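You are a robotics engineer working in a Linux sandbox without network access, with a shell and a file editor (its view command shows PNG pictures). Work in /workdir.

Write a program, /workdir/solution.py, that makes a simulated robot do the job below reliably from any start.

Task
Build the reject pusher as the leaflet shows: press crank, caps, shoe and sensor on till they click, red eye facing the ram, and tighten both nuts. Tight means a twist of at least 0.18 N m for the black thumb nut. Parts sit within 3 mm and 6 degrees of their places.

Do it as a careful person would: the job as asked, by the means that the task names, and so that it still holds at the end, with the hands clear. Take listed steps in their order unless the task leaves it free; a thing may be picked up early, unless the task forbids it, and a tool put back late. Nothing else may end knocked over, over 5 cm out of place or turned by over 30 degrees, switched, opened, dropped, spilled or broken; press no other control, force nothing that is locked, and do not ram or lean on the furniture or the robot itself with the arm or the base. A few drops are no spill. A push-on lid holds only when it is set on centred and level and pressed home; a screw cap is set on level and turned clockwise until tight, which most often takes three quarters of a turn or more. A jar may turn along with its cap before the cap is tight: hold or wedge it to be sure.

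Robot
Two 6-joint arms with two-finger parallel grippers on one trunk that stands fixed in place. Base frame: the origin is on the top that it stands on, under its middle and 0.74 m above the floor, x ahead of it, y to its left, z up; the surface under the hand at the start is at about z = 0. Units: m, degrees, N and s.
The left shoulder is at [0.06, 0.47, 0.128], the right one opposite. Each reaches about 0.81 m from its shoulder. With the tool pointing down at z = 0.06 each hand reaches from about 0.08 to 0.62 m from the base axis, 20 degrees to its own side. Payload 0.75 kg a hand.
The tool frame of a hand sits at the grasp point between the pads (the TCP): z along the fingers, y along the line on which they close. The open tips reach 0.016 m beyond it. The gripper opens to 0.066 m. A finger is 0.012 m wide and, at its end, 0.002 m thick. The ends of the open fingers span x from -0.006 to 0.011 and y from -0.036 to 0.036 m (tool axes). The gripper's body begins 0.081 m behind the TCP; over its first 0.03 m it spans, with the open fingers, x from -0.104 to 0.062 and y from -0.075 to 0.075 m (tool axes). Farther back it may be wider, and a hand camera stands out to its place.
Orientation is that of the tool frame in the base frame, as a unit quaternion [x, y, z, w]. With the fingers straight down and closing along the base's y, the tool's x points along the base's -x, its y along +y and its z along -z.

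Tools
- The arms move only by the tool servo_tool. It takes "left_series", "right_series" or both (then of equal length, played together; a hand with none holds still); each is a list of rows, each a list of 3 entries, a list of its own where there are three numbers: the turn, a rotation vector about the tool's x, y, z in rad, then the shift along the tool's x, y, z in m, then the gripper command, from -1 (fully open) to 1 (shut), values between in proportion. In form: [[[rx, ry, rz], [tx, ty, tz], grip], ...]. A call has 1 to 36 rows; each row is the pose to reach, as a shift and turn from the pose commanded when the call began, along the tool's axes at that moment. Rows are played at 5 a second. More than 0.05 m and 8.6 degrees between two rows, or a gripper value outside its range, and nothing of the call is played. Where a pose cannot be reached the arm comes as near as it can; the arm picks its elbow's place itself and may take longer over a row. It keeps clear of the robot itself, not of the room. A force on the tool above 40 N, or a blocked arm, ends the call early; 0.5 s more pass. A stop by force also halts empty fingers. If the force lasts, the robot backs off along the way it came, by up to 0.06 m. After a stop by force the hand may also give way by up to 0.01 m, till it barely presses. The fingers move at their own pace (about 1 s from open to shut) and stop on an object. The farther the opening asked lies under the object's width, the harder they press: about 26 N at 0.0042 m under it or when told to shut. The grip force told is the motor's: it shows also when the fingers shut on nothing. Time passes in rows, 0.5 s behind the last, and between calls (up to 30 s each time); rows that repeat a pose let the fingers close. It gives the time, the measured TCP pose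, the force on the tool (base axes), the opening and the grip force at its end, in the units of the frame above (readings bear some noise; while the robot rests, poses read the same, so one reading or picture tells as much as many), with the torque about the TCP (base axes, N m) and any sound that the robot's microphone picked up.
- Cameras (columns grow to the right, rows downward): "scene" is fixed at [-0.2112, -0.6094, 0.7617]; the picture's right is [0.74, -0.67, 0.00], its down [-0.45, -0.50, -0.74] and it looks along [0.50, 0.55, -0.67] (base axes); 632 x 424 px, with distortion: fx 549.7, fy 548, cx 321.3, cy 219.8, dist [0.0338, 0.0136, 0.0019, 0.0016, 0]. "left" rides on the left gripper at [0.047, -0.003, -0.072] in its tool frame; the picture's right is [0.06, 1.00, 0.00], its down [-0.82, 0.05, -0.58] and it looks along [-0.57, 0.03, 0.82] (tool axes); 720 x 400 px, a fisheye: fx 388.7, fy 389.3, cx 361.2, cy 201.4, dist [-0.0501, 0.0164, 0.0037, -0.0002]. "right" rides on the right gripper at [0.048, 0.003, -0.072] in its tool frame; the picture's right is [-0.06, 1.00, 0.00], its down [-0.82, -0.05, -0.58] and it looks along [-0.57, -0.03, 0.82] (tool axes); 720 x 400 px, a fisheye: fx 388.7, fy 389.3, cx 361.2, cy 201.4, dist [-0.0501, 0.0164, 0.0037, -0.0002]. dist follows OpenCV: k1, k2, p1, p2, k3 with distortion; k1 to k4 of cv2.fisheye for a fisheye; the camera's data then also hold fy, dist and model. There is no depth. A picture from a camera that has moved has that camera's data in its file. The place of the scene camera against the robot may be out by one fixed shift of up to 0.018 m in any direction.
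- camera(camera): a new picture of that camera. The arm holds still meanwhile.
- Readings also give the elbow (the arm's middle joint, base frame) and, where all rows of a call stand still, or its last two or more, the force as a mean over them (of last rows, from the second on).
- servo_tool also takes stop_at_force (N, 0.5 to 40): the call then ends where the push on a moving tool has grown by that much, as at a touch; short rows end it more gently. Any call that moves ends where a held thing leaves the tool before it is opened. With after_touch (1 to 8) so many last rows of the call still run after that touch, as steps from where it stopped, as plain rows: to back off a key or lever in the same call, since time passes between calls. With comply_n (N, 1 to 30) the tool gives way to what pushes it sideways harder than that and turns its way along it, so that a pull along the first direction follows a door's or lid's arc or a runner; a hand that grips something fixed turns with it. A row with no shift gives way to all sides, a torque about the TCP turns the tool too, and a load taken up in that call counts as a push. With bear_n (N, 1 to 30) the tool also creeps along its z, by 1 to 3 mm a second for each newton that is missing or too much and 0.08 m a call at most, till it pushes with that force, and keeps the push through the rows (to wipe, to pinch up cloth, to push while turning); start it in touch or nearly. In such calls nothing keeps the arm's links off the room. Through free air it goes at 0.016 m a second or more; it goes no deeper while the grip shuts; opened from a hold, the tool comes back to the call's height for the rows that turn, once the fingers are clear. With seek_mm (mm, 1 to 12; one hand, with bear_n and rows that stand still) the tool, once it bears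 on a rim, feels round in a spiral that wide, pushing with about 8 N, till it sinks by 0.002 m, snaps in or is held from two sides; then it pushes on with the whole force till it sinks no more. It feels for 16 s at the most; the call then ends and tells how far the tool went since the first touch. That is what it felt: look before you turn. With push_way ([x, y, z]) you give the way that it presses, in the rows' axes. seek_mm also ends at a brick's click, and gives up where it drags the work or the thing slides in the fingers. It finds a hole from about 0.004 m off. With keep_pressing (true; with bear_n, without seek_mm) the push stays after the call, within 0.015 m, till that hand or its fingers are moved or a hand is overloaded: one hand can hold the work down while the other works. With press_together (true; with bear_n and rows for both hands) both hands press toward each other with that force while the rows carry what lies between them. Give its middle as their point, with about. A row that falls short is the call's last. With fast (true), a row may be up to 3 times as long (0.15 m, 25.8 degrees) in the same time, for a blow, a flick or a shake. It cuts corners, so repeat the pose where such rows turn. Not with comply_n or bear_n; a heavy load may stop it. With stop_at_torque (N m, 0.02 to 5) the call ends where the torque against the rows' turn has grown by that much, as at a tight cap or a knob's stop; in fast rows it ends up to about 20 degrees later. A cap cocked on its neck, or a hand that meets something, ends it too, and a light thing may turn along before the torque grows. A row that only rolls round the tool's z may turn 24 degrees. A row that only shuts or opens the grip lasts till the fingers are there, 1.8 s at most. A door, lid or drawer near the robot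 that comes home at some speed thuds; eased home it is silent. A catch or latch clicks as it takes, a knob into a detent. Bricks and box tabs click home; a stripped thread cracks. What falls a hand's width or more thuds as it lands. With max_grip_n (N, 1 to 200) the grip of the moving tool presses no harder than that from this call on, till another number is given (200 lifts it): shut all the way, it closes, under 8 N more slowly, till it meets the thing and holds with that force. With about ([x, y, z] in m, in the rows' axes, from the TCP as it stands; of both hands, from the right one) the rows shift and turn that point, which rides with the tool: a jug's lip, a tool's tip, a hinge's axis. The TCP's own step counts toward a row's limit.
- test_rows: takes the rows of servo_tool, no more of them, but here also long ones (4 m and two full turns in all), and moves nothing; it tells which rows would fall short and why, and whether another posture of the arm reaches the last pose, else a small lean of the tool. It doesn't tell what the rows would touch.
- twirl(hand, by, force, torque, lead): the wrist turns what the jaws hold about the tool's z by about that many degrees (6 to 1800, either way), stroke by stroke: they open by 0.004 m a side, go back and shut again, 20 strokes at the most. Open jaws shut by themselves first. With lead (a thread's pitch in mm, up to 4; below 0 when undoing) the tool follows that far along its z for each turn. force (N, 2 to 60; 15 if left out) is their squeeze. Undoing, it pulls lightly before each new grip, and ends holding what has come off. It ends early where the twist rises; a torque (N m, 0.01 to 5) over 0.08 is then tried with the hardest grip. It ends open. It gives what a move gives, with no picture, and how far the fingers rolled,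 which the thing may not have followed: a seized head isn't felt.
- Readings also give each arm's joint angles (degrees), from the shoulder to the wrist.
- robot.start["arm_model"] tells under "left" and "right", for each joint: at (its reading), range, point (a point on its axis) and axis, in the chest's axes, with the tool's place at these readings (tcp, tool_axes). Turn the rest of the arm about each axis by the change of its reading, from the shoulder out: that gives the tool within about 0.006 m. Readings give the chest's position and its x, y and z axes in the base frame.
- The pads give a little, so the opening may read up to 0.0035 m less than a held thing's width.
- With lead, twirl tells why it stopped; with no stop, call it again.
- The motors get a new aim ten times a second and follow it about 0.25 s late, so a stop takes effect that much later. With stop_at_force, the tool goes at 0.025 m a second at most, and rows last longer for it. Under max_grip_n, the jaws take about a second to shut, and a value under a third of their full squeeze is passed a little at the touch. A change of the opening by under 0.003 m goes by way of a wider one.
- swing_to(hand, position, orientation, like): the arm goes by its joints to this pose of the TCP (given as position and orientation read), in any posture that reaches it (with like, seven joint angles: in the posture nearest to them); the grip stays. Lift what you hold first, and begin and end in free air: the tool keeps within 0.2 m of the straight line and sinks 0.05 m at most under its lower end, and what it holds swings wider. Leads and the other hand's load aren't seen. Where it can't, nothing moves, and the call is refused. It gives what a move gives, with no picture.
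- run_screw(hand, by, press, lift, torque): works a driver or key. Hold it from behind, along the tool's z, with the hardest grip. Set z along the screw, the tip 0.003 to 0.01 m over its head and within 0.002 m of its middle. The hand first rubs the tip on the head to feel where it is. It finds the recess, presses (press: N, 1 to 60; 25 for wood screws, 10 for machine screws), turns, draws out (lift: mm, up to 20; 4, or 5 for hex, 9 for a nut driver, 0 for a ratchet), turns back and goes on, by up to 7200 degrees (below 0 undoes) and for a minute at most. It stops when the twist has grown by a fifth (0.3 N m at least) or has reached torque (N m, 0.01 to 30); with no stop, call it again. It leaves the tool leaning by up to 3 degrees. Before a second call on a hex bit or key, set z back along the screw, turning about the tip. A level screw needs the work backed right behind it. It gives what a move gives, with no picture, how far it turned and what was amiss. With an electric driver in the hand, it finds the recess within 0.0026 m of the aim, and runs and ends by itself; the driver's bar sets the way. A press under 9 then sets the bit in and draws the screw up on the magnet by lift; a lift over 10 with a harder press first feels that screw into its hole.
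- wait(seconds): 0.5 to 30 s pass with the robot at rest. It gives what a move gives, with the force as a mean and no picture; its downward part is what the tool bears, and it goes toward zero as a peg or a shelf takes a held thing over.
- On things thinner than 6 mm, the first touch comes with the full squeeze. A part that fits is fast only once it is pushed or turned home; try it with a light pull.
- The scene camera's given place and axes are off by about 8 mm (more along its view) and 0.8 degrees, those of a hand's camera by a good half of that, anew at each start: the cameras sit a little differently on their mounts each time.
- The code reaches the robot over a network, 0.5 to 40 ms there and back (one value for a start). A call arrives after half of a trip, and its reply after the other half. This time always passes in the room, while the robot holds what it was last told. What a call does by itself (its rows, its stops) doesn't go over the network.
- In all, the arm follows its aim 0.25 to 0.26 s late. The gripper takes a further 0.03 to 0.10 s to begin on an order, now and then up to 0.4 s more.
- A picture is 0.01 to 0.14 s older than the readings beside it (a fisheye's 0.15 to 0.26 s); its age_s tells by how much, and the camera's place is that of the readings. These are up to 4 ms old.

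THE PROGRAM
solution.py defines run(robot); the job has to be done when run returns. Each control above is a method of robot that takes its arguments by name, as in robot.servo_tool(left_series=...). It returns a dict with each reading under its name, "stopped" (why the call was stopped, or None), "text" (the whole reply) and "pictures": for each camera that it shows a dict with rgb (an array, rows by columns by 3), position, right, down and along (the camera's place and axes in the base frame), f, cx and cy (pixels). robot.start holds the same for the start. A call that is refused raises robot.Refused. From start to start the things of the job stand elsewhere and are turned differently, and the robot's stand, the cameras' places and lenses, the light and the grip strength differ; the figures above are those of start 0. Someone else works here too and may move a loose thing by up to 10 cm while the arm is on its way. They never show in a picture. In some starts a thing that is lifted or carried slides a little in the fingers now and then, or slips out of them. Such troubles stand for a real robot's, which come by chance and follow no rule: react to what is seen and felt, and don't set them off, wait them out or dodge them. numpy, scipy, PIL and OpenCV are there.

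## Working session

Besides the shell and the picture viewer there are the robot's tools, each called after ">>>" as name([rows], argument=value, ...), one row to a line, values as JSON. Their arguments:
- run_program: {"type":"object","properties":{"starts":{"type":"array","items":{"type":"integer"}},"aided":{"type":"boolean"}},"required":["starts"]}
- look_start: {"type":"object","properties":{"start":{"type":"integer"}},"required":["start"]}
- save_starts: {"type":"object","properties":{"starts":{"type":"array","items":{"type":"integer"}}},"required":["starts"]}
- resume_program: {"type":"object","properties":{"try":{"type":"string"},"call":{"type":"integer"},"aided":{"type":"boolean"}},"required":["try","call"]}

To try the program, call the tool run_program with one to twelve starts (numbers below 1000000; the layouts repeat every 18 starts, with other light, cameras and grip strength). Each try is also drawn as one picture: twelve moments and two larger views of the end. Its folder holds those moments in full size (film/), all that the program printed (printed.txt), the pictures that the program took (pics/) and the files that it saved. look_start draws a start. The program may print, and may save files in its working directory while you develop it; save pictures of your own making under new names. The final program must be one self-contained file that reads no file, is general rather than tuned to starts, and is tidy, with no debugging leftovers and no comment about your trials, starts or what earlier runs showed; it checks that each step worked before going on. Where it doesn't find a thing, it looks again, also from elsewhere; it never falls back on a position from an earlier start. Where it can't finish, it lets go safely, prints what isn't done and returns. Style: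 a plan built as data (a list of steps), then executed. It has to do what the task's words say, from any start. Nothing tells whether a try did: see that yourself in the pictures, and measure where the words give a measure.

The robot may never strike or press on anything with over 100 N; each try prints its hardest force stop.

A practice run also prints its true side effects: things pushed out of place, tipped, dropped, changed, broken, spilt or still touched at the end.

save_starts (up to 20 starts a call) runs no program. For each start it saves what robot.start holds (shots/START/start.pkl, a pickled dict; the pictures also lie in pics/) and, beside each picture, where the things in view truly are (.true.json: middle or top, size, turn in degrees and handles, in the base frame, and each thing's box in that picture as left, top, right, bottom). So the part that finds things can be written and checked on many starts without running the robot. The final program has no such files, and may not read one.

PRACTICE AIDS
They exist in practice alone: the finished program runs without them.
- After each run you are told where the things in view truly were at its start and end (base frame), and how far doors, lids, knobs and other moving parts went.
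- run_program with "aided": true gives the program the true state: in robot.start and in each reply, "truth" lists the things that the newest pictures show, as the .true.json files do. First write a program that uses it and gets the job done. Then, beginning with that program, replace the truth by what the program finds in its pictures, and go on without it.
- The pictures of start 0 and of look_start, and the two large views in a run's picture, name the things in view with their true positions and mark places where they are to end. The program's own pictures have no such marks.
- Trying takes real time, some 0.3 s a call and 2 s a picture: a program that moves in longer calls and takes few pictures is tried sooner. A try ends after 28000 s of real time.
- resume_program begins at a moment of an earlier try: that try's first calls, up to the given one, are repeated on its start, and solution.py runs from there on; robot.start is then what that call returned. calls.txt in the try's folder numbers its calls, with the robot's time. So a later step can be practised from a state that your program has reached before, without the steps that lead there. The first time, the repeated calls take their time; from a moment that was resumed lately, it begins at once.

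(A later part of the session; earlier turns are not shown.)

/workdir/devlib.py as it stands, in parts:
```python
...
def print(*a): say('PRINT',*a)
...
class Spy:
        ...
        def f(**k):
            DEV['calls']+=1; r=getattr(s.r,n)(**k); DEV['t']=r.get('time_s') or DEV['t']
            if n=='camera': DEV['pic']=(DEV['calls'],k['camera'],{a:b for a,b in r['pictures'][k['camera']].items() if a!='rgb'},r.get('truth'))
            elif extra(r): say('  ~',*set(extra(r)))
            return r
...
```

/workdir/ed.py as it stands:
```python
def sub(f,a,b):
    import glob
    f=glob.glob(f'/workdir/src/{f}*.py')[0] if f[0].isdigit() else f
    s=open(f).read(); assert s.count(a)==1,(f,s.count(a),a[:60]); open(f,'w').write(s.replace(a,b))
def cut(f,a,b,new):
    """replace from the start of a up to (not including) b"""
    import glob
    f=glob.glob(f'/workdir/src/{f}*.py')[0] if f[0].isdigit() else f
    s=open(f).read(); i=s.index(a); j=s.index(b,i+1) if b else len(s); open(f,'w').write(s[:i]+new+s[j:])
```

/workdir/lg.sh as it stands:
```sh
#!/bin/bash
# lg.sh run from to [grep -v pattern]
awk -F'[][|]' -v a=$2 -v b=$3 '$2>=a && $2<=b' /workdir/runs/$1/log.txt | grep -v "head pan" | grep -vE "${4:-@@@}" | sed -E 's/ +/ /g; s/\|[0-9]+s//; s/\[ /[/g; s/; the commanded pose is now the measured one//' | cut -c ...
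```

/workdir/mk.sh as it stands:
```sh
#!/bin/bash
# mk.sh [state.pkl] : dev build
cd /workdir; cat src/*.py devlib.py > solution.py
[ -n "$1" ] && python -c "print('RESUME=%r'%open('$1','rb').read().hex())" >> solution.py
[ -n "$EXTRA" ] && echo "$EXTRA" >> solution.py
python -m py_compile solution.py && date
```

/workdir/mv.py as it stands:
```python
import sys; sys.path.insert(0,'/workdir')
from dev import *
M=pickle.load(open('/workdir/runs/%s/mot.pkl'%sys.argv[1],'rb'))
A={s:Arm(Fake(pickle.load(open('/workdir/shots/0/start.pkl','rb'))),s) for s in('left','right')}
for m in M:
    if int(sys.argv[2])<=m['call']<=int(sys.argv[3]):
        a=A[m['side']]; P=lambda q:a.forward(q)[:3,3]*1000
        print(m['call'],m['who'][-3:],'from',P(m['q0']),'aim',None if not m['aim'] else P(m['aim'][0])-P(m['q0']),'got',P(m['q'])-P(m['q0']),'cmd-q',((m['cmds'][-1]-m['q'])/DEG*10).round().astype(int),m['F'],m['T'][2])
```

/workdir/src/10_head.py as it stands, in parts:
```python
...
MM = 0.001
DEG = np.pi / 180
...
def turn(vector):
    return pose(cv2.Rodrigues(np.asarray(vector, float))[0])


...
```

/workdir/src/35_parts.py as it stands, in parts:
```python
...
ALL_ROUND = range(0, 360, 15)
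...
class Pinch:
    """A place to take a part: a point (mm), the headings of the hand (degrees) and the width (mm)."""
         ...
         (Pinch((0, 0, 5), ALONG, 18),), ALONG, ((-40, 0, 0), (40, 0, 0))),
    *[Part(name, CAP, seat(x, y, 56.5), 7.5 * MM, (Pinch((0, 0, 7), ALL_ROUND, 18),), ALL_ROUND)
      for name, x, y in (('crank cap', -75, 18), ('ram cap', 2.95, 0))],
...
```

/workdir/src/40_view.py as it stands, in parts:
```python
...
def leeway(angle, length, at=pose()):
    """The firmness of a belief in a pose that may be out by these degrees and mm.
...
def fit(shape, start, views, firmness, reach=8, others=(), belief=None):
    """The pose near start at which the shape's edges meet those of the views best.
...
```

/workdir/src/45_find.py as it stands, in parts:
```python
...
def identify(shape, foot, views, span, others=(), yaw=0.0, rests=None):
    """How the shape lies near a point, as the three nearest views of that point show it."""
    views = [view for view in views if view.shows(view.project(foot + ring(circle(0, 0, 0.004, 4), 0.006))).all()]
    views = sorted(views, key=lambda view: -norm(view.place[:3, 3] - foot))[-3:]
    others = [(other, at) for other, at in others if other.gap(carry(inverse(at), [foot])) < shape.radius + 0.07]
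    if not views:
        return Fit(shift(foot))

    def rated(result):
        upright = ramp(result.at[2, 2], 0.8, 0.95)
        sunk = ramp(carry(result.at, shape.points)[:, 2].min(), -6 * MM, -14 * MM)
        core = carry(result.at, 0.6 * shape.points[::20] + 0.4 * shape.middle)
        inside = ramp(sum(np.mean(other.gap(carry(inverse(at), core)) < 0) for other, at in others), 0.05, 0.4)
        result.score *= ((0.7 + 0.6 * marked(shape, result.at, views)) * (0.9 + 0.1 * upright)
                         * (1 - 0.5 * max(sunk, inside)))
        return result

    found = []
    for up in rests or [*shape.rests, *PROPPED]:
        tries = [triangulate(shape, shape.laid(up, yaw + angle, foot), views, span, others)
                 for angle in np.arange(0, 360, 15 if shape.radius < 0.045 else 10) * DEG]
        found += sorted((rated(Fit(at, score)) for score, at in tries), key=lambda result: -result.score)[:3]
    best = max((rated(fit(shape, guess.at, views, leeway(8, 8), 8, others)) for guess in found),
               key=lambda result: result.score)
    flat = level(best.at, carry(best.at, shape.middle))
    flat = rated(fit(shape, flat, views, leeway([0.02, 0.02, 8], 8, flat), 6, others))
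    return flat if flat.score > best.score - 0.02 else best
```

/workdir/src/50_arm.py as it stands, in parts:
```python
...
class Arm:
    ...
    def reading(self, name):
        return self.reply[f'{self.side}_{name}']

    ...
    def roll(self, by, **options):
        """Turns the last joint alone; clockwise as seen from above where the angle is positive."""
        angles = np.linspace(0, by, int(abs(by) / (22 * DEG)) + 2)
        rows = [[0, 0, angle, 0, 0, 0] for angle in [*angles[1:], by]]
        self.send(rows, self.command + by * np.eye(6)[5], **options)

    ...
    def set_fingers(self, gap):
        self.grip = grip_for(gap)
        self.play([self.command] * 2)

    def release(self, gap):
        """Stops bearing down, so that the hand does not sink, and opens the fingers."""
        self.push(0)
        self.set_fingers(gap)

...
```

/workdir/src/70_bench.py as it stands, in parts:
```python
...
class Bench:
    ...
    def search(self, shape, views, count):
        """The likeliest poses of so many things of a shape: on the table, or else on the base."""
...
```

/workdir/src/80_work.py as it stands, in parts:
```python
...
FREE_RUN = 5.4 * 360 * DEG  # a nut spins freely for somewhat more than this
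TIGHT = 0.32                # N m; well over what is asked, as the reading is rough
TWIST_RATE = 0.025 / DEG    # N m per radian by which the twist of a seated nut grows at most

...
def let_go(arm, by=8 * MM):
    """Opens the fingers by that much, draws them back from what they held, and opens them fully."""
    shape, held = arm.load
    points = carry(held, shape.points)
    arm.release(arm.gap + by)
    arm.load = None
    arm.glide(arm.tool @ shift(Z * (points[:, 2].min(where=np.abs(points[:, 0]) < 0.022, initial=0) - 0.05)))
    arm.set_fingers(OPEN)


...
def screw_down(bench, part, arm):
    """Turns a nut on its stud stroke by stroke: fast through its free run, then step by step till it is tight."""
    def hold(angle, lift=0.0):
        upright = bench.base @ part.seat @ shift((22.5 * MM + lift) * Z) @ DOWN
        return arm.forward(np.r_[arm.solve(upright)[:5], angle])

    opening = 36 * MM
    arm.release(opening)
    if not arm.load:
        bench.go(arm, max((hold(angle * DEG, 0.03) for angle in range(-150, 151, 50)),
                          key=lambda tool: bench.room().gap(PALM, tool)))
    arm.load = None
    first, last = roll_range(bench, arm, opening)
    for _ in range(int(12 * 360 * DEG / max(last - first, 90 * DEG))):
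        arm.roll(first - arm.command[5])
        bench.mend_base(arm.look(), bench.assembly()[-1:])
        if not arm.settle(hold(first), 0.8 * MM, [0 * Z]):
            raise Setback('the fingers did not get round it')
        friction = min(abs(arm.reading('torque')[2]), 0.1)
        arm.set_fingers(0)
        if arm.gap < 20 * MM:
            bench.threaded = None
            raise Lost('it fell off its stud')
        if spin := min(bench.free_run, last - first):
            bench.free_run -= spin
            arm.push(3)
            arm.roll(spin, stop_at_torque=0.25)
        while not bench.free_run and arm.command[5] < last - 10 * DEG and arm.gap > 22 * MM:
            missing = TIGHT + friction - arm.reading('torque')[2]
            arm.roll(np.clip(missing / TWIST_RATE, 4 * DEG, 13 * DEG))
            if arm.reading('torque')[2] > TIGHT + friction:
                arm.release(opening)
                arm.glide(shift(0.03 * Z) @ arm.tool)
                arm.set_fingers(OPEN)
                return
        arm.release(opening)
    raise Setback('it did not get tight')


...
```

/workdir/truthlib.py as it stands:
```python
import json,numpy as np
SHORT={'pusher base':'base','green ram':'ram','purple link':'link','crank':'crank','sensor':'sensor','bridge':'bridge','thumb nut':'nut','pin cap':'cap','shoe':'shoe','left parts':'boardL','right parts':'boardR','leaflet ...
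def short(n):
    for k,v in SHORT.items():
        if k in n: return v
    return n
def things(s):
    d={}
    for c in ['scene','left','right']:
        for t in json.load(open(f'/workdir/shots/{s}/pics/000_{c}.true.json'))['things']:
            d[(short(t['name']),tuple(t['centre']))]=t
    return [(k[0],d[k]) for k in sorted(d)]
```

```bash
cd /workdir && ./lg.sh 024_start8 111 283 'BASE|lower from' | cut -c1-130 | head -70; ./lg.sh 024_start17 108 115; ./lg.sh 024_start3 106 114 refit; grep -h "identify CRANK" runs/024_start{3,17}/log.txt; grep SEAT runs/024_start2/log.txt | tail -3
```

```text
[111|p42] SEAT sensor score 0.71 n280 [-0.2 0.1 -0.3 0. -0. 0.4] clicked True
[111|p42] STEP crank cpu 59 rss 221 07:19:17
[117|p45] identify CRANK 0.83 marks 0.87 tilt 10 yaw -150 [361.9 390.3 17.4] foot -1.4 3
[117|p45] pick left w60 open66 lean0 cost0.0 q [-9.6 7.6 123.8 -10.9 53.3 132.3] -> seat [-63.3 26.4 86.6 -0.4 67.1 12.2]
[119|p46] refit CRANK 0.60 n194 [-0. -0. -0. 0.2 0.2 -0. ]
[121|p47] refit CRANK 0.60 n201 [-0. -0. -0. 0.1 0.2 0. ]
[127|p48] refit CRANK 0.57 n180 [0. 0. -0. -0.3 -0. -0. ]
[127|p48] held [-0. -0.1 0. 0.1 0.1 -0.2] gap 0.0586 33.1
[129|p49] refit CRANK 0.63 n181 [0.1 0.1 -0. -0.2 -0.1 0.1]
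[135|p50] refit CRANK 0.62 n181 [0.1 0. 0. -0. -0. 0.1]
[137|p51] refit CRANK 0.62 n182 [0.1 0. 0. -0. -0. 0. ]
[141|p51] lowered; left [-0.6 0.3 11.4] F [-0.8, -0.8, 11.4]
[145|p52] refit CRANK 0.62 n182 [0. 0.1 0. -0. 0. -0. ]
[149|p52] lowered; left [-0.5 0.5 11.2] F [-0.4, -0.2, 8.9]
[152|p53] refit CRANK 0.63 n182 [0. 0. 0. -0. -0. -0.]
[153|p54] refit CRANK 0.62 n182 [0. 0. 0. 0. 0. -0.]
[161|p54] lowered; left [0.1 -0.4 13.7] F [-0.2, -1.6, 12.1]
[166|p55] refit CRANK 0.64 n182 [-0. 0. 0. -0. -0. 0.]
[176|p55] lowered; left [-0.3 -0.6 9.7] F [-6.9, 10.9, 2.9]
[180|p56] refit CRANK 0.63 n182 [-0. 0. 0. -0. 0. 0.]
[182|p57] refit CRANK 0.64 n182 [-0. 0. 0. -0. -0. 0.1]
[188|p57] lowered; left [0.1 -0.4 13.3] F [-3.0, 2.7, 9.5]
[191|p58] refit CRANK 0.63 n182 [0. 0.1 -0. -0. -0. -0. ]
[197|p58] lowered; left [0.9 0.8 8.9] F [2.1, -0.6, 10.0]
[201|p59] refit CRANK 0.61 n182 [-0. 0.1 -0. -0. -0. -0. ]
[203|p60] refit CRANK 0.62 n182 [0. 0. -0. -0. 0. 0.]
[209|p60] lowered; left [0.7 -1.7 13.5] F [4.5, -9.8, 9.8]
[213|p61] refit CRANK 0.61 n182 [-0. 0. -0. -0. -0. 0.]
[218|p61] lowered; left [-0.2 -0.4 13.5] F [-1.3, 0.8, 8.8]
[222|p62] refit CRANK 0.62 n182 [-0. 0. -0. -0. -0. 0.]
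[227|p62] lowered; left [-0.3 -0.2 13.4] F [-1.6, 5.3, 9.4]
[230|p63] refit CRANK 0.64 n182 [0. 0. -0. 0. -0. -0.]
[235|p63] lowered; left [-0.1 -0.3 13.4] F [2.4, -6.9, 16.1]
[236|p63] PRINT crank: it would not go on
[236|p63] free_hands
[248|p63] lowered; left [1.4 0.1 2.9] F [-1.1, 0.8, 16.3]
[258|p66] identify CRANK 0.82 marks 0.74 tilt 0 yaw -23 [386.9 450.2 12.5] foot -1.5 3
[258|p66] pick left w60 open66 lean0 cost0.0 q [-3.9 8.8 122.6 -0. 48.5 48.9] -> seat [-64.1 25.5 87.8 -0. 66.7 55.1]
[260|p67] refit CRANK 0.71 n183 [-0. -0. 0.5 -0.3 -0. 0. ]
[262|p68] refit CRANK 0.65 n193 [-0. 0. -0.5 0.3 -0. 0. ]
[266|p69] refit CRANK 0.72 n188 [-0.2 0.2 -0.1 -0. 0.1 0.2]
[266|p69] held [0.3 0.2 0.1 -0.1 0.2 -0.6] gap 0.0589 33.4
[268|p70] refit CRANK 0.75 n188 [0. 0.1 -0.1 0. -0. -0.1]
[270|p71] refit CRANK 0.72 n188 [-0.1 0.1 -0.1 0. -0. 0. ]
[275|p71] ~ heard: snap
[275|p71] lowered; left [0.3 0.5 3. ] F [-0.5, 5.1, 7.4]
[283|p73] SEAT crank score 0.71 n467 [-0.1 -0.1 0. -0.3 -0.2 1. ] clicked True
[283|p73] STEP ram cpu 72 rss 221 07:23:59
[108|p41] refit BASE 0.64 n458 [0. 0.3 -0. 0.2 0.1 -0.4]
[108|p41] refit BASE 0.65 n389 [-0.3 -0.1 0. -0.1 -0.5 0.9]
[108|p41] SEAT sensor score 0.74 n283 [-0.4 -0.1 0.5 0.1 -0.2 0.7] clicked True
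[108|p41] STEP crank cpu 49 rss 221 07:19:53
[114|p44] identify CRANK 0.01 marks 0.26 tilt 90 yaw 123 [250.2 489.3 32.4] foot 2.4 3
[114|p44] PRINT crank: it is not where it was seen
[114|p44] free_hands
[106|p42] SEAT sensor score 0.75 n280 [-0.3 0.1 -0.4 0.2 0. 0.4] clicked True
[106|p42] STEP crank cpu 57 rss 221 07:19:52
[113|p45] identify CRANK 0.04 marks 0.58 tilt 0 yaw 137 [190.7 326.2 13.9] foot -0.1 3
[113|p45] PRINT crank: it is not where it was seen
[113|p45] free_hands
[113|263s|p45]   identify CRANK 0.04 marks 0.58 tilt 0 yaw 137 [190.7 326.2  13.9] foot -0.1 3
[193|453s|p80]   identify CRANK 0.95 marks 0.92 tilt 1 yaw -83 [187.6 281.8  21.4] foot 7.1 3
[114|257s|p44]   identify CRANK 0.01 marks 0.26 tilt 90 yaw 123 [250.2 489.3  32.4] foot 2.4 3
[192|437s|p79]   identify CRANK 0.88 marks 0.72 tilt 0 yaw -176 [334.6 471.1  12.2] foot -1.8 3
[796|1133s|p142]   SEAT crank cap score 0.55 n186 [-0.8  0.2 -0.  -0.1  0.1  0.1] clicked True
[837|1210s|p152]   SEAT ram cap score 0.66 n186 [-1.5  1.1 -0.  -0.  -0.1  0.1] clicked True
[873|1277s|p162]   SEAT shoe score 0.83 n717 [ 0.3  0.2 -0.  -0.5  0.5 -0.2] clicked True
```

```bash
cd /workdir && cat > moved.py <<'E'
# when did the base / boards / other things move (aided runs: truth; else my own base fits)
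from rec import *
for d in sorted(sum([glob.glob('runs/'+p) for p in sys.argv[1].split(',')],[])):
    R=pickle.load(open(d+'/log.pkl','rb')); last={}; out=[]
    for i,r in enumerate(R):
        T=[(t['name'][:9],np.array(t['centre'][:2])) for t in r['truth'] or [] if any(k in t['name'] for k in('base','board','leaflet'))] if r['truth'] is not None else [('base',f[1][:2,3]) for f in r['fits'] if f[0]=='BASE' and f[2]>.36]
        for n,c in T:
            if n in last and norm(c-last[n][0])>(.0025 if r['truth'] is not None else .007): out.append(f"{n} {norm(c-last[n][0])*1000:.0f}mm calls {last[n][1]}-{r['call']} {r['tag']}")
            last[n]=c,r['call']
    print(d[5:],out)
E
python moved.py '024*'
```

```text
024_start1 []
024_start12 ['right par 4mm calls 1041-1047 pick_up']
024_start13 ['left part 47mm calls 130-130 pick_up', 'left part 47mm calls 130-132 put_on', 'left part 47mm calls 158-158 inspect', 'left part 47mm calls 158-160 inspect', 'left part 47mm calls 186-186 pick_up', 'left part 47mm calls 186-190 pick_up', 'left part 47mm calls 190-190 pick_up', 'left part 47mm calls 190-201 inspect', 'left part 47mm calls 695-695 inspect', 'left part 47mm calls 695-698 inspect', 'left part 47mm calls 698-698 inspect', 'left part 47mm calls 698-700 inspect', 'left part 47mm calls 700-700 inspect', 'left part 47mm calls 700-702 pick_up', 'left part 47mm calls 702-702 pick_up', 'left part 47mm calls 702-705 pick_up', 'left part 47mm calls 705-705 pick_up', 'left part 47mm calls 705-709 pick_up', 'left part 47mm calls 709-709 pick_up', 'left part 47mm calls 709-711 put_on']
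024_start14 []
024_start16 []
024_start17 ['right par 5mm calls 996-1000 pick_up']
024_start2 []
024_start3 ['pusher ba 4mm calls 687-699 screw_down', 'pusher ba 5mm calls 699-713 screw_down']
024_start7 []
024_start8 ['right par 7mm calls 692-697 pick_up']
```

```bash
cd /workdir && ./lg.sh 024_start3 660 724 | cut -c1-120; python - <<'E'
import pickle
R=pickle.load(open('runs/024_start13/log.pkl','rb'))
for r in R:
    if r['call']==130: print([(t['name'],t['centre'],t['size']) for t in r['truth'] if 'board' in t['name']])
E
./lg.sh 024_start8 686 698 refit; python mv.py 024_start8 693 696; ./lg.sh 024_start17 990 1000 refit; python mv.py 024_start17 997 1000
```

```text
[660|p150] roll 13 to -97 [184.2 -79.4 80.8] [-0.3, -1.2, 8.7] 0.12 0.0234
[661|p150] roll 12 to -85 [184.1 -79.5 80.7] [-3.1, -7.6, 6.2] 0.09 0.0234
[662|p150] roll 13 to -72 [184.1 -79.6 80.5] [-0.2, 0.0, 12.8] 0.06 0.0234
[663|p150] roll 13 to -58 [184. -79.7 80.5] [2.1, 1.7, 10.2] 0.03 0.0234
[664|p150] roll 13 to -45 [183.9 -79.7 80.4] [1.5, 2.2, 10.2] 0.09 0.0234
[665|p150] roll 13 to -32 [183.8 -79.7 80.4] [1.0, 0.4, 10.2] 0.06 0.0234
[666|p150] roll 13 to -19 [183.7 -79.6 80.4] [1.1, 2.2, 11.4] 0.09 0.0234
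[667|p150] roll 13 to -6 [183.5 -79.6 80.4] [1.3, 2.5, 10.6] 0.06 0.0234
[668|p150] roll 13 to 7 [183.4 -79.5 80.3] [-0.2, 1.1, 10.3] 0.13 0.0234
[669|p150] roll 12 to 18 [183.4 -79.5 80.3] [-0.2, 0.6, 11.0] 0.11 0.0234
[670|p150] roll 12 to 30 [183.3 -79.4 80.3] [-0.7, 1.0, 11.5] 0.09 0.0234
[671|p150] roll 13 to 43 [183.3 -79.3 80.2] [-0.7, 0.7, 9.2] 0.11 0.0234
[672|p150] roll 12 to 56 [183.3 -79.2 80.2] [0.5, 0.8, 10.0] 0.11 0.0234
[673|p150] roll 12 to 68 [183.3 -79.1 80.2] [-0.1, -2.0, 4.8] 0.12 0.0234
[674|p150] roll 12 to 81 [183.4 -79. 80.2] [0.3, -1.0, 6.0] 0.01 0.0234
[675|p150] roll 13 to 93 [183.4 -78.9 80.1] [-1.5, -1.9, 6.0] 0.08 0.0234
[676|p150] roll 13 to 106 [183.5 -78.8 80.1] [2.2, 4.6, 7.8] 0.0 0.0234
[677|p150] roll 13 to 119 [183.6 -78.7 80.1] [-0.4, -3.4, 5.4] 0.18 0.0234
[678|p150] roll 10 to 128 [183.7 -78.8 80. ] [0.6, 3.1, 8.3] 0.24 0.0234
[679|p150] roll 7 to 135 [183.7 -78.8 79.9] [-0.4, -3.8, 4.2] 0.3 0.023
[680|p150] roll 5 to 140 [183.6 -78.8 79.8] [3.3, 5.7, 13.5] 0.33 0.0234
[681|p150] roll 4 to 144 [183.6 -78.8 79.8] [-0.2, -0.4, 6.1] 0.39 0.0234
[682|p150] roll 4 to 148 [183.6 -78.7 79.8] [-0.6, -4.0, 6.2] 0.35 0.0234
[683|p150] roll 4 to 152 [183.6 -78.6 79.7] [-1.5, -3.1, 4.7] 0.32 0.0237
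[687|p151] refit BASE 0.68 n274 [0.2 0. -0.4 0.2 0.9 0.1]
[689|p151] roll 13 to -148 [185.5 -77.2 80.3] [4.4, 5.4, -1.0] 0.22 0.0246
[690|p151] roll 7 to -141 [186.6 -77.3 80.2] [4.2, 5.3, 0.2] 0.24 0.024
[691|p151] roll 6 to -135 [187.6 -77.3 80.2] [3.5, 5.2, 1.2] 0.31 0.023
[692|p151] roll 4 to -132 [188.1 -77.4 80.2] [4.7, 5.1, 0.0] 0.32 0.0227
[693|p151] roll 4 to -127 [188.6 -77.2 80.2] [5.9, 5.0, 0.1] 0.28 0.0227
[694|p151] roll 4 to -123 [186.1 -78.5 80.4] [4.1, 4.8, 2.1] 0.11 0.0224
[695|p151] roll 11 to -111 [187.5 -79.7 80.1] [1.8, -4.0, 0.1] 0.1 0.0208
[699|p152] refit BASE 0.63 n330 [-0.3 -0.1 -1. 2.6 -5.7 -0.1]
[703|p152] roll 13 to -148 [176.6 -80. 81.8] [2.4, 4.6, -5.1] 0.32 0.0246
[704|p152] roll 4 to -143 [176.3 -79.7 82. ] [0.4, 1.1, -4.3] 0.31 0.025
[705|p152] roll 4 to -140 [175.7 -79.6 82. ] [-0.2, 2.0, -2.8] 0.31 0.025
[706|p152] roll 4 to -135 [176.4 -79.4 82.1] [2.9, 6.7, -4.4] 0.1 0.0246
[707|p152] roll 12 to -124 [177.5 -80. 82.2] [1.7, 3.5, -3.7] 0.15 0.023
[708|p152] roll 10 to -114 [178.6 -79.9 82.3] [3.7, 7.8, -2.1] 0.22 0.023
[709|p152] roll 7 to -107 [179.8 -81.1 82.3] [4.8, 5.2, -0.7] 0.03 0.0211
[713|p153] refit BASE 0.65 n317 [0.4 0.1 -2.5 1.8 -2.9 0.5]
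[716|p153] roll 13 to -148 [170.2 -81.8 81.5] [4.8, 11.9, -0.3] 0.35 0.024
[724|p155] refit BASE 0.65 n1021 [-0.1 0. -0.6 1.2 -0.4 -0.6]
[724|p155] refit BASE 0.71 n1066 [-0.5 0.1 0.2 -0. -0.8 0. ]
[724|p155] SEAT second nut score 0.84 n326 [0.3 0.2 1.4 -0.3 -0.2 -0.4] clicked False
[724|p155] STEP link cpu 133 rss 225 07:38:02
[('left parts board of the reject pusher', [0.245, 0.325, 0.008], [0.21, 0.17, 0.015]), ('right parts board of the reject pusher', [0.263, -0.246, 0.004], [0.21, 0.17, 0.008]), ('left parts board of the roller table', [0.288, 0.344, -0.337], [0.27, 0.17, 0.016])]
[687|p151] identify CAP 0.74 marks 0.50 tilt 1 yaw 110 [179.8 -255.2 13.5] foot 6.8 3
[687|p151] pick right w18 open38 lean15 cost0.0 q [70.8 0.2 134. -13.3 55.3 -46.3] -> seat [63.5 39. 61.9 11.1 68.2 134.8]
[697|p154] held [0.1 -0. 0. 0.8 -0.1 -0. ] gap 0.0166 32.4
693 ['glide', 'follow', 'safe'] from [ 176.4 -242.7   43.3] aim [  2.27  -4.08 -18.19] got [  1.6  -3.8 -17.5] cmd-q [-2  1  2 -2 -5  0] [-1.2, 1.6, 6.0] -0.07
694 ['glide', 'follow', 'safe'] from [ 178.  -246.5   25.8] aim [ 0.67 -0.28 -0.69] got [ 0.2 -0.  -0.8] cmd-q [-2  0  2 -2 -4 -4] [-1.0, 0.1, 7.0] -0.09
695 ['pick_up', 'set_fingers', 'safe'] from [ 178.2 -246.5   25. ] aim None got [ 0.8 -0.3  0.1] cmd-q [-2  0  2  0 -3 -1] [0.1, 5.5, 8.6] -0.09
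696 ['glide', 'follow', 'safe'] from [ 179.  -246.8   25.1] aim [ 0.46 -0.19 24.18] got [ 0.9  0.6 24.9] cmd-q [  3 -15  -6  -3   2   5] [0.4, 2.3, -8.1] 0.05
[991|p179] identify CAP 0.61 marks 0.50 tilt 3 yaw 115 [286.9 -243.1 14.3] foot 7.4 3
[991|p179] pick right w18 open38 lean15 cost0.0 q [49.4 1.4 131.4 -12. 38. 48.7] -> seat [69.6 33.9 70.3 -6.1 62.9 27. ]
[1000|p182] held [0. -0.1 -0. 0.4 0. -0.4] gap 0.017 24.8
997 ['glide', 'follow', 'safe'] from [ 285.5 -243.9   43.5] aim [  3.48   0.23 -17.23] got [  3.8  -0.1 -17.6] cmd-q [ 1 -2  2 -6 -3  7] [0.1, 4.2, 7.6] -0.1
998 ['pick_up', 'set_fingers', 'safe'] from [ 289.3 -244.    25.9] aim None got [1.4 0.4 0. ] cmd-q [ 2 -3  3 -4  0  6] [1.1, 2.5, 9.1] -0.13
999 ['glide', 'follow', 'safe'] from [ 290.7 -243.6   25.9] aim [ 0.24 -0.05 23.91] got [ 0.6  0.4 23.8] cmd-q [  0 -17  -6   3   0  -6] [-0.4, -1.0, -9.4] 0.07
```

```bash
cd /workdir && cat > nuts.py <<'E'
import glob,re,sys,numpy as np
for d in sorted(sum([glob.glob('runs/'+p) for p in sys.argv[1].split(',')],[])):
    S=[]
    for l in open(d+'/log.txt'):
        if m:=re.search(r'roll (\d+) to (\S+) .*\] (\S+) (\S+)$',l): S.append([float(x) for x in m.groups()])
        if 'SEAT' in l and 'nut' in l:
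            S=np.array(S); s=S[S[:,0]<14]; free=s[:-7,2]
            print(d[5:].replace('start',''),f'tot {S[:,0].sum()/360:.2f} n{len(s)} base {np.median(free) if len(free) else -1:.2f}±{free.std() if len(free) else 0:.2f}',' '.join(f'{a:.0f}:{t*100:.0f}' for a,_,t,g in s[-8:]),f'gap {s[-1,3]*1000:.1f}'); S=[]
E
python nuts.py '023*,024*'
```

```text
023_1 tot 6.16 n26 base 0.06±0.03 10:6 12:8 11:18 7:14 9:24 5:31 4:30 4:42 gap 23.1
023_1 tot 6.24 n28 base 0.06±0.03 11:1 13:2 13:9 10:4 12:17 7:20 13:38 4:48 gap 23.7
023_15 tot 6.25 n178 base 0.07±0.03 12:22 7:21 7:32 4:29 13:27 4:26 4:29 4:47 gap 23.8
023_15 tot 5.88 n161 base 0.05±0.04 11:2 13:8 11:5 12:1 13:11 10:25 4:20 6:36 gap 23.1
023_4 tot 6.11 n23 base 0.08±0.03 11:4 13:13 11:14 10:19 8:26 6:30 4:35 4:41 gap 24.9
023_4 tot 6.24 n32 base 0.08±0.03 11:8 10:13 8:10 9:8 10:11 8:17 6:28 12:38 gap 23.2
023_5 tot 6.18 n27 base 0.06±0.03 10:10 10:5 12:10 10:13 8:11 9:27 4:33 4:39 gap 23.1
023_5 tot 6.03 n169 base 0.06±0.03 12:5 12:13 9:7 12:9 11:16 8:34 4:31 4:37 gap 23.1
023_6 tot 6.04 n168 base 0.06±0.03 10:7 10:3 12:10 9:10 9:20 5:31 4:31 4:38 gap 23.1
023_6 tot 6.16 n24 base 0.04±0.03 13:8 11:4 13:7 12:4 13:17 8:30 4:36 4:39 gap 23.8
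023_9 tot 6.15 n29 base 0.09±0.03 10:11 9:9 10:8 10:17 6:14 8:13 8:23 4:35 gap 23.2
023_9 tot 6.16 n87 base 0.07±0.03 11:5 12:3 12:4 12:17 7:14 8:22 5:29 4:35 gap 23.2
024_1 tot 6.24 n25 base 0.07±0.03 13:8 12:10 12:9 12:20 8:17 9:20 8:32 13:49 gap 23.7
024_1 tot 6.24 n28 base 0.07±0.04 11:3 13:8 11:8 11:7 11:24 4:24 13:37 4:39 gap 23.4
024_12 tot 6.20 n29 base 0.07±0.02 12:5 12:11 9:14 8:21 5:30 4:26 4:33 4:39 gap 23.0
024_12 tot 6.20 n28 base 0.06±0.02 11:8 10:9 10:15 8:26 4:22 5:5 12:31 4:35 gap 23.0
024_13 tot 6.14 n29 base 0.11±0.04 10:13 8:14 8:20 6:23 4:25 4:28 4:30 4:38 gap 23.2
024_13 tot 6.16 n25 base 0.08±0.03 13:10 10:11 10:10 10:0 13:9 10:13 9:11 10:36 gap 23.2
024_14 tot 6.17 n27 base 0.04±0.03 12:8 10:10 10:7 11:19 6:21 5:26 4:31 4:43 gap 23.1
024_14 tot 6.15 n24 base 0.05±0.03 13:9 12:8 13:12 11:24 6:29 4:37 4:37 4:43 gap 23.1
024_16 tot 6.14 n26 base 0.05±0.03 9:3 13:7 12:2 13:14 9:15 8:28 4:31 4:37 gap 23.1
024_16 tot 6.15 n26 base 0.08±0.04 13:3 13:3 13:6 12:13 9:17 8:34 4:30 4:38 gap 23.1
024_17 tot 6.14 n25 base 0.04±0.02 12:5 12:7 11:8 11:18 7:25 4:28 4:33 4:36 gap 23.0
024_17 tot 6.18 n27 base 0.04±0.03 10:7 10:3 12:6 11:8 10:16 7:27 4:28 4:37 gap 23.0
024_2 tot 6.17 n26 base 0.07±0.03 13:2 13:14 10:21 7:26 5:24 6:33 4:38 4:43 gap 23.1
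024_2 tot 6.10 n29 base 0.08±0.04 11:21 5:17 6:22 4:25 4:28 4:33 4:31 4:42 gap 23.1
024_3 tot 6.24 n29 base 0.08±0.06 8:28 4:27 5:30 4:35 4:39 4:38 12:22 4:34 gap 24.3
024_3 tot 6.52 n41 base 0.11±0.11 13:32 4:31 4:31 4:10 12:15 10:22 7:3 13:35 gap 24.0
024_7 tot 6.16 n27 base 0.08±0.03 13:10 10:11 10:9 11:22 6:32 4:27 4:34 4:39 gap 23.0
024_7 tot 6.15 n24 base 0.04±0.03 11:3 13:8 11:7 11:3 13:11 10:17 7:35 4:36 gap 23.0
024_8 tot 6.08 n24 base 0.06±0.02 10:5 12:8 10:14 8:13 8:21 5:27 4:30 4:41 gap 23.0
024_8 tot 6.14 n26 base 0.04±0.03 11:9 10:18 6:16 7:26 4:27 4:33 4:34 4:40 gap 23.0
```

```bash
cd /workdir && python - <<'E'
from ed import *
sub('80','''    arm.release(arm.gap + by)
    arm.load = None''','''    arm.set_fingers(arm.gap + by)
    arm.load = None''')
sub('80','''TIGHT = 0.32                # N m; well over what is asked, as the reading is rough
TWIST_RATE = 0.025 / DEG    # N m per radian by which the twist of a seated nut grows at most''',
'''TIGHT = 0.24                # N m beyond friction; more than is asked, as the readings are rough
TWIST_RATE = 0.018 / DEG    # N m per radian by which the twist of a seated nut may grow''')
sub('80','''    opening = 36 * MM
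''','''    opening, twists = 36 * MM, [0.06] * 3
''')
sub('80','''        friction = min(abs(arm.reading('torque')[2]), 0.1)
''','')
sub('80','''            missing = TIGHT + friction - arm.reading('torque')[2]
            arm.roll(np.clip(missing / TWIST_RATE, 4 * DEG, 13 * DEG))
            if arm.reading('torque')[2] > TIGHT + friction:
''','''            enough = TIGHT + min(np.median(twists), 0.09)
            arm.roll(np.clip((enough - twists[-1]) / TWIST_RATE, 4 * DEG, 13 * DEG))
            twists.append(arm.reading('torque')[2])
            if np.mean(sorted(twists)[-3:]) > enough:
''')
sub('35','Pinch((0, 0, 7), ALL_ROUND, 18)','Pinch((0, 0, 8), ALL_ROUND, 18)')
sub('45','''    best = max((rated(fit(shape, guess.at, views, leeway(8, 8), 8, others)) for guess in found),
               key=lambda result: result.score)
''','''    best = best_of(guess.at for guess in found)
    if len(shape.prisms[0].outline) > 12:  # a round body says little about its turn
        best = best_of(best.at @ turn(Z * angle * DEG) for angle in ALL_ROUND[:1 if rests else None])
''')
sub('45','''    found = []
    for up in rests''','''    def best_of(guesses):
        return max((rated(fit(shape, at, views, leeway(8, 8), 8, others)) for at in guesses),
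                   key=lambda result: result.score)

    found = []
    for up in rests''')
sub('45','''    if len(shape.prisms[0].outline) > 12:  # a round body says little about its turn
        best = best_of(best.at @ turn(Z * angle * DEG) for angle in ALL_ROUND[:1 if rests else None])
''','''    if not rests and len(shape.prisms[0].outline) > 12:  # a round body says little about its turn
        best = best_of(best.at @ turn(Z * angle * DEG) for angle in ALL_ROUND)
''')
E
python idt.py '024_start8,024_start12,024_start7,024_start2' CRANK; EXTRA="TRIES=5" ./mk.sh
```

```text
024_start12 44 CRANK 0.88 m0.71 tilt 14/14 yaw 83.8/83.0 [ 5.42 -0.84  0.78] 3.5s
024_start2 45 CRANK 0.88 m0.83 tilt 1/0 yaw 96.5/100.0 [-7.96  1.54  1.16] 2.5s
024_start7 44 CRANK 0.76 m0.53 tilt 0/0 yaw 93.4/93.0 [0.72 0.45 0.4 ] 2.8s
024_start8 45 CRANK 0.82 m0.87 tilt 10/9 yaw -150.3/-169.0 [ 5.92  0.27 -1.61] 2.5s
024_start8 66 CRANK 0.82 m0.74 tilt 0/0 yaw -22.8/-23.0 [ 5.94  0.2  -1.53] 2.5s
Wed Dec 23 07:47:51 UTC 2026
```

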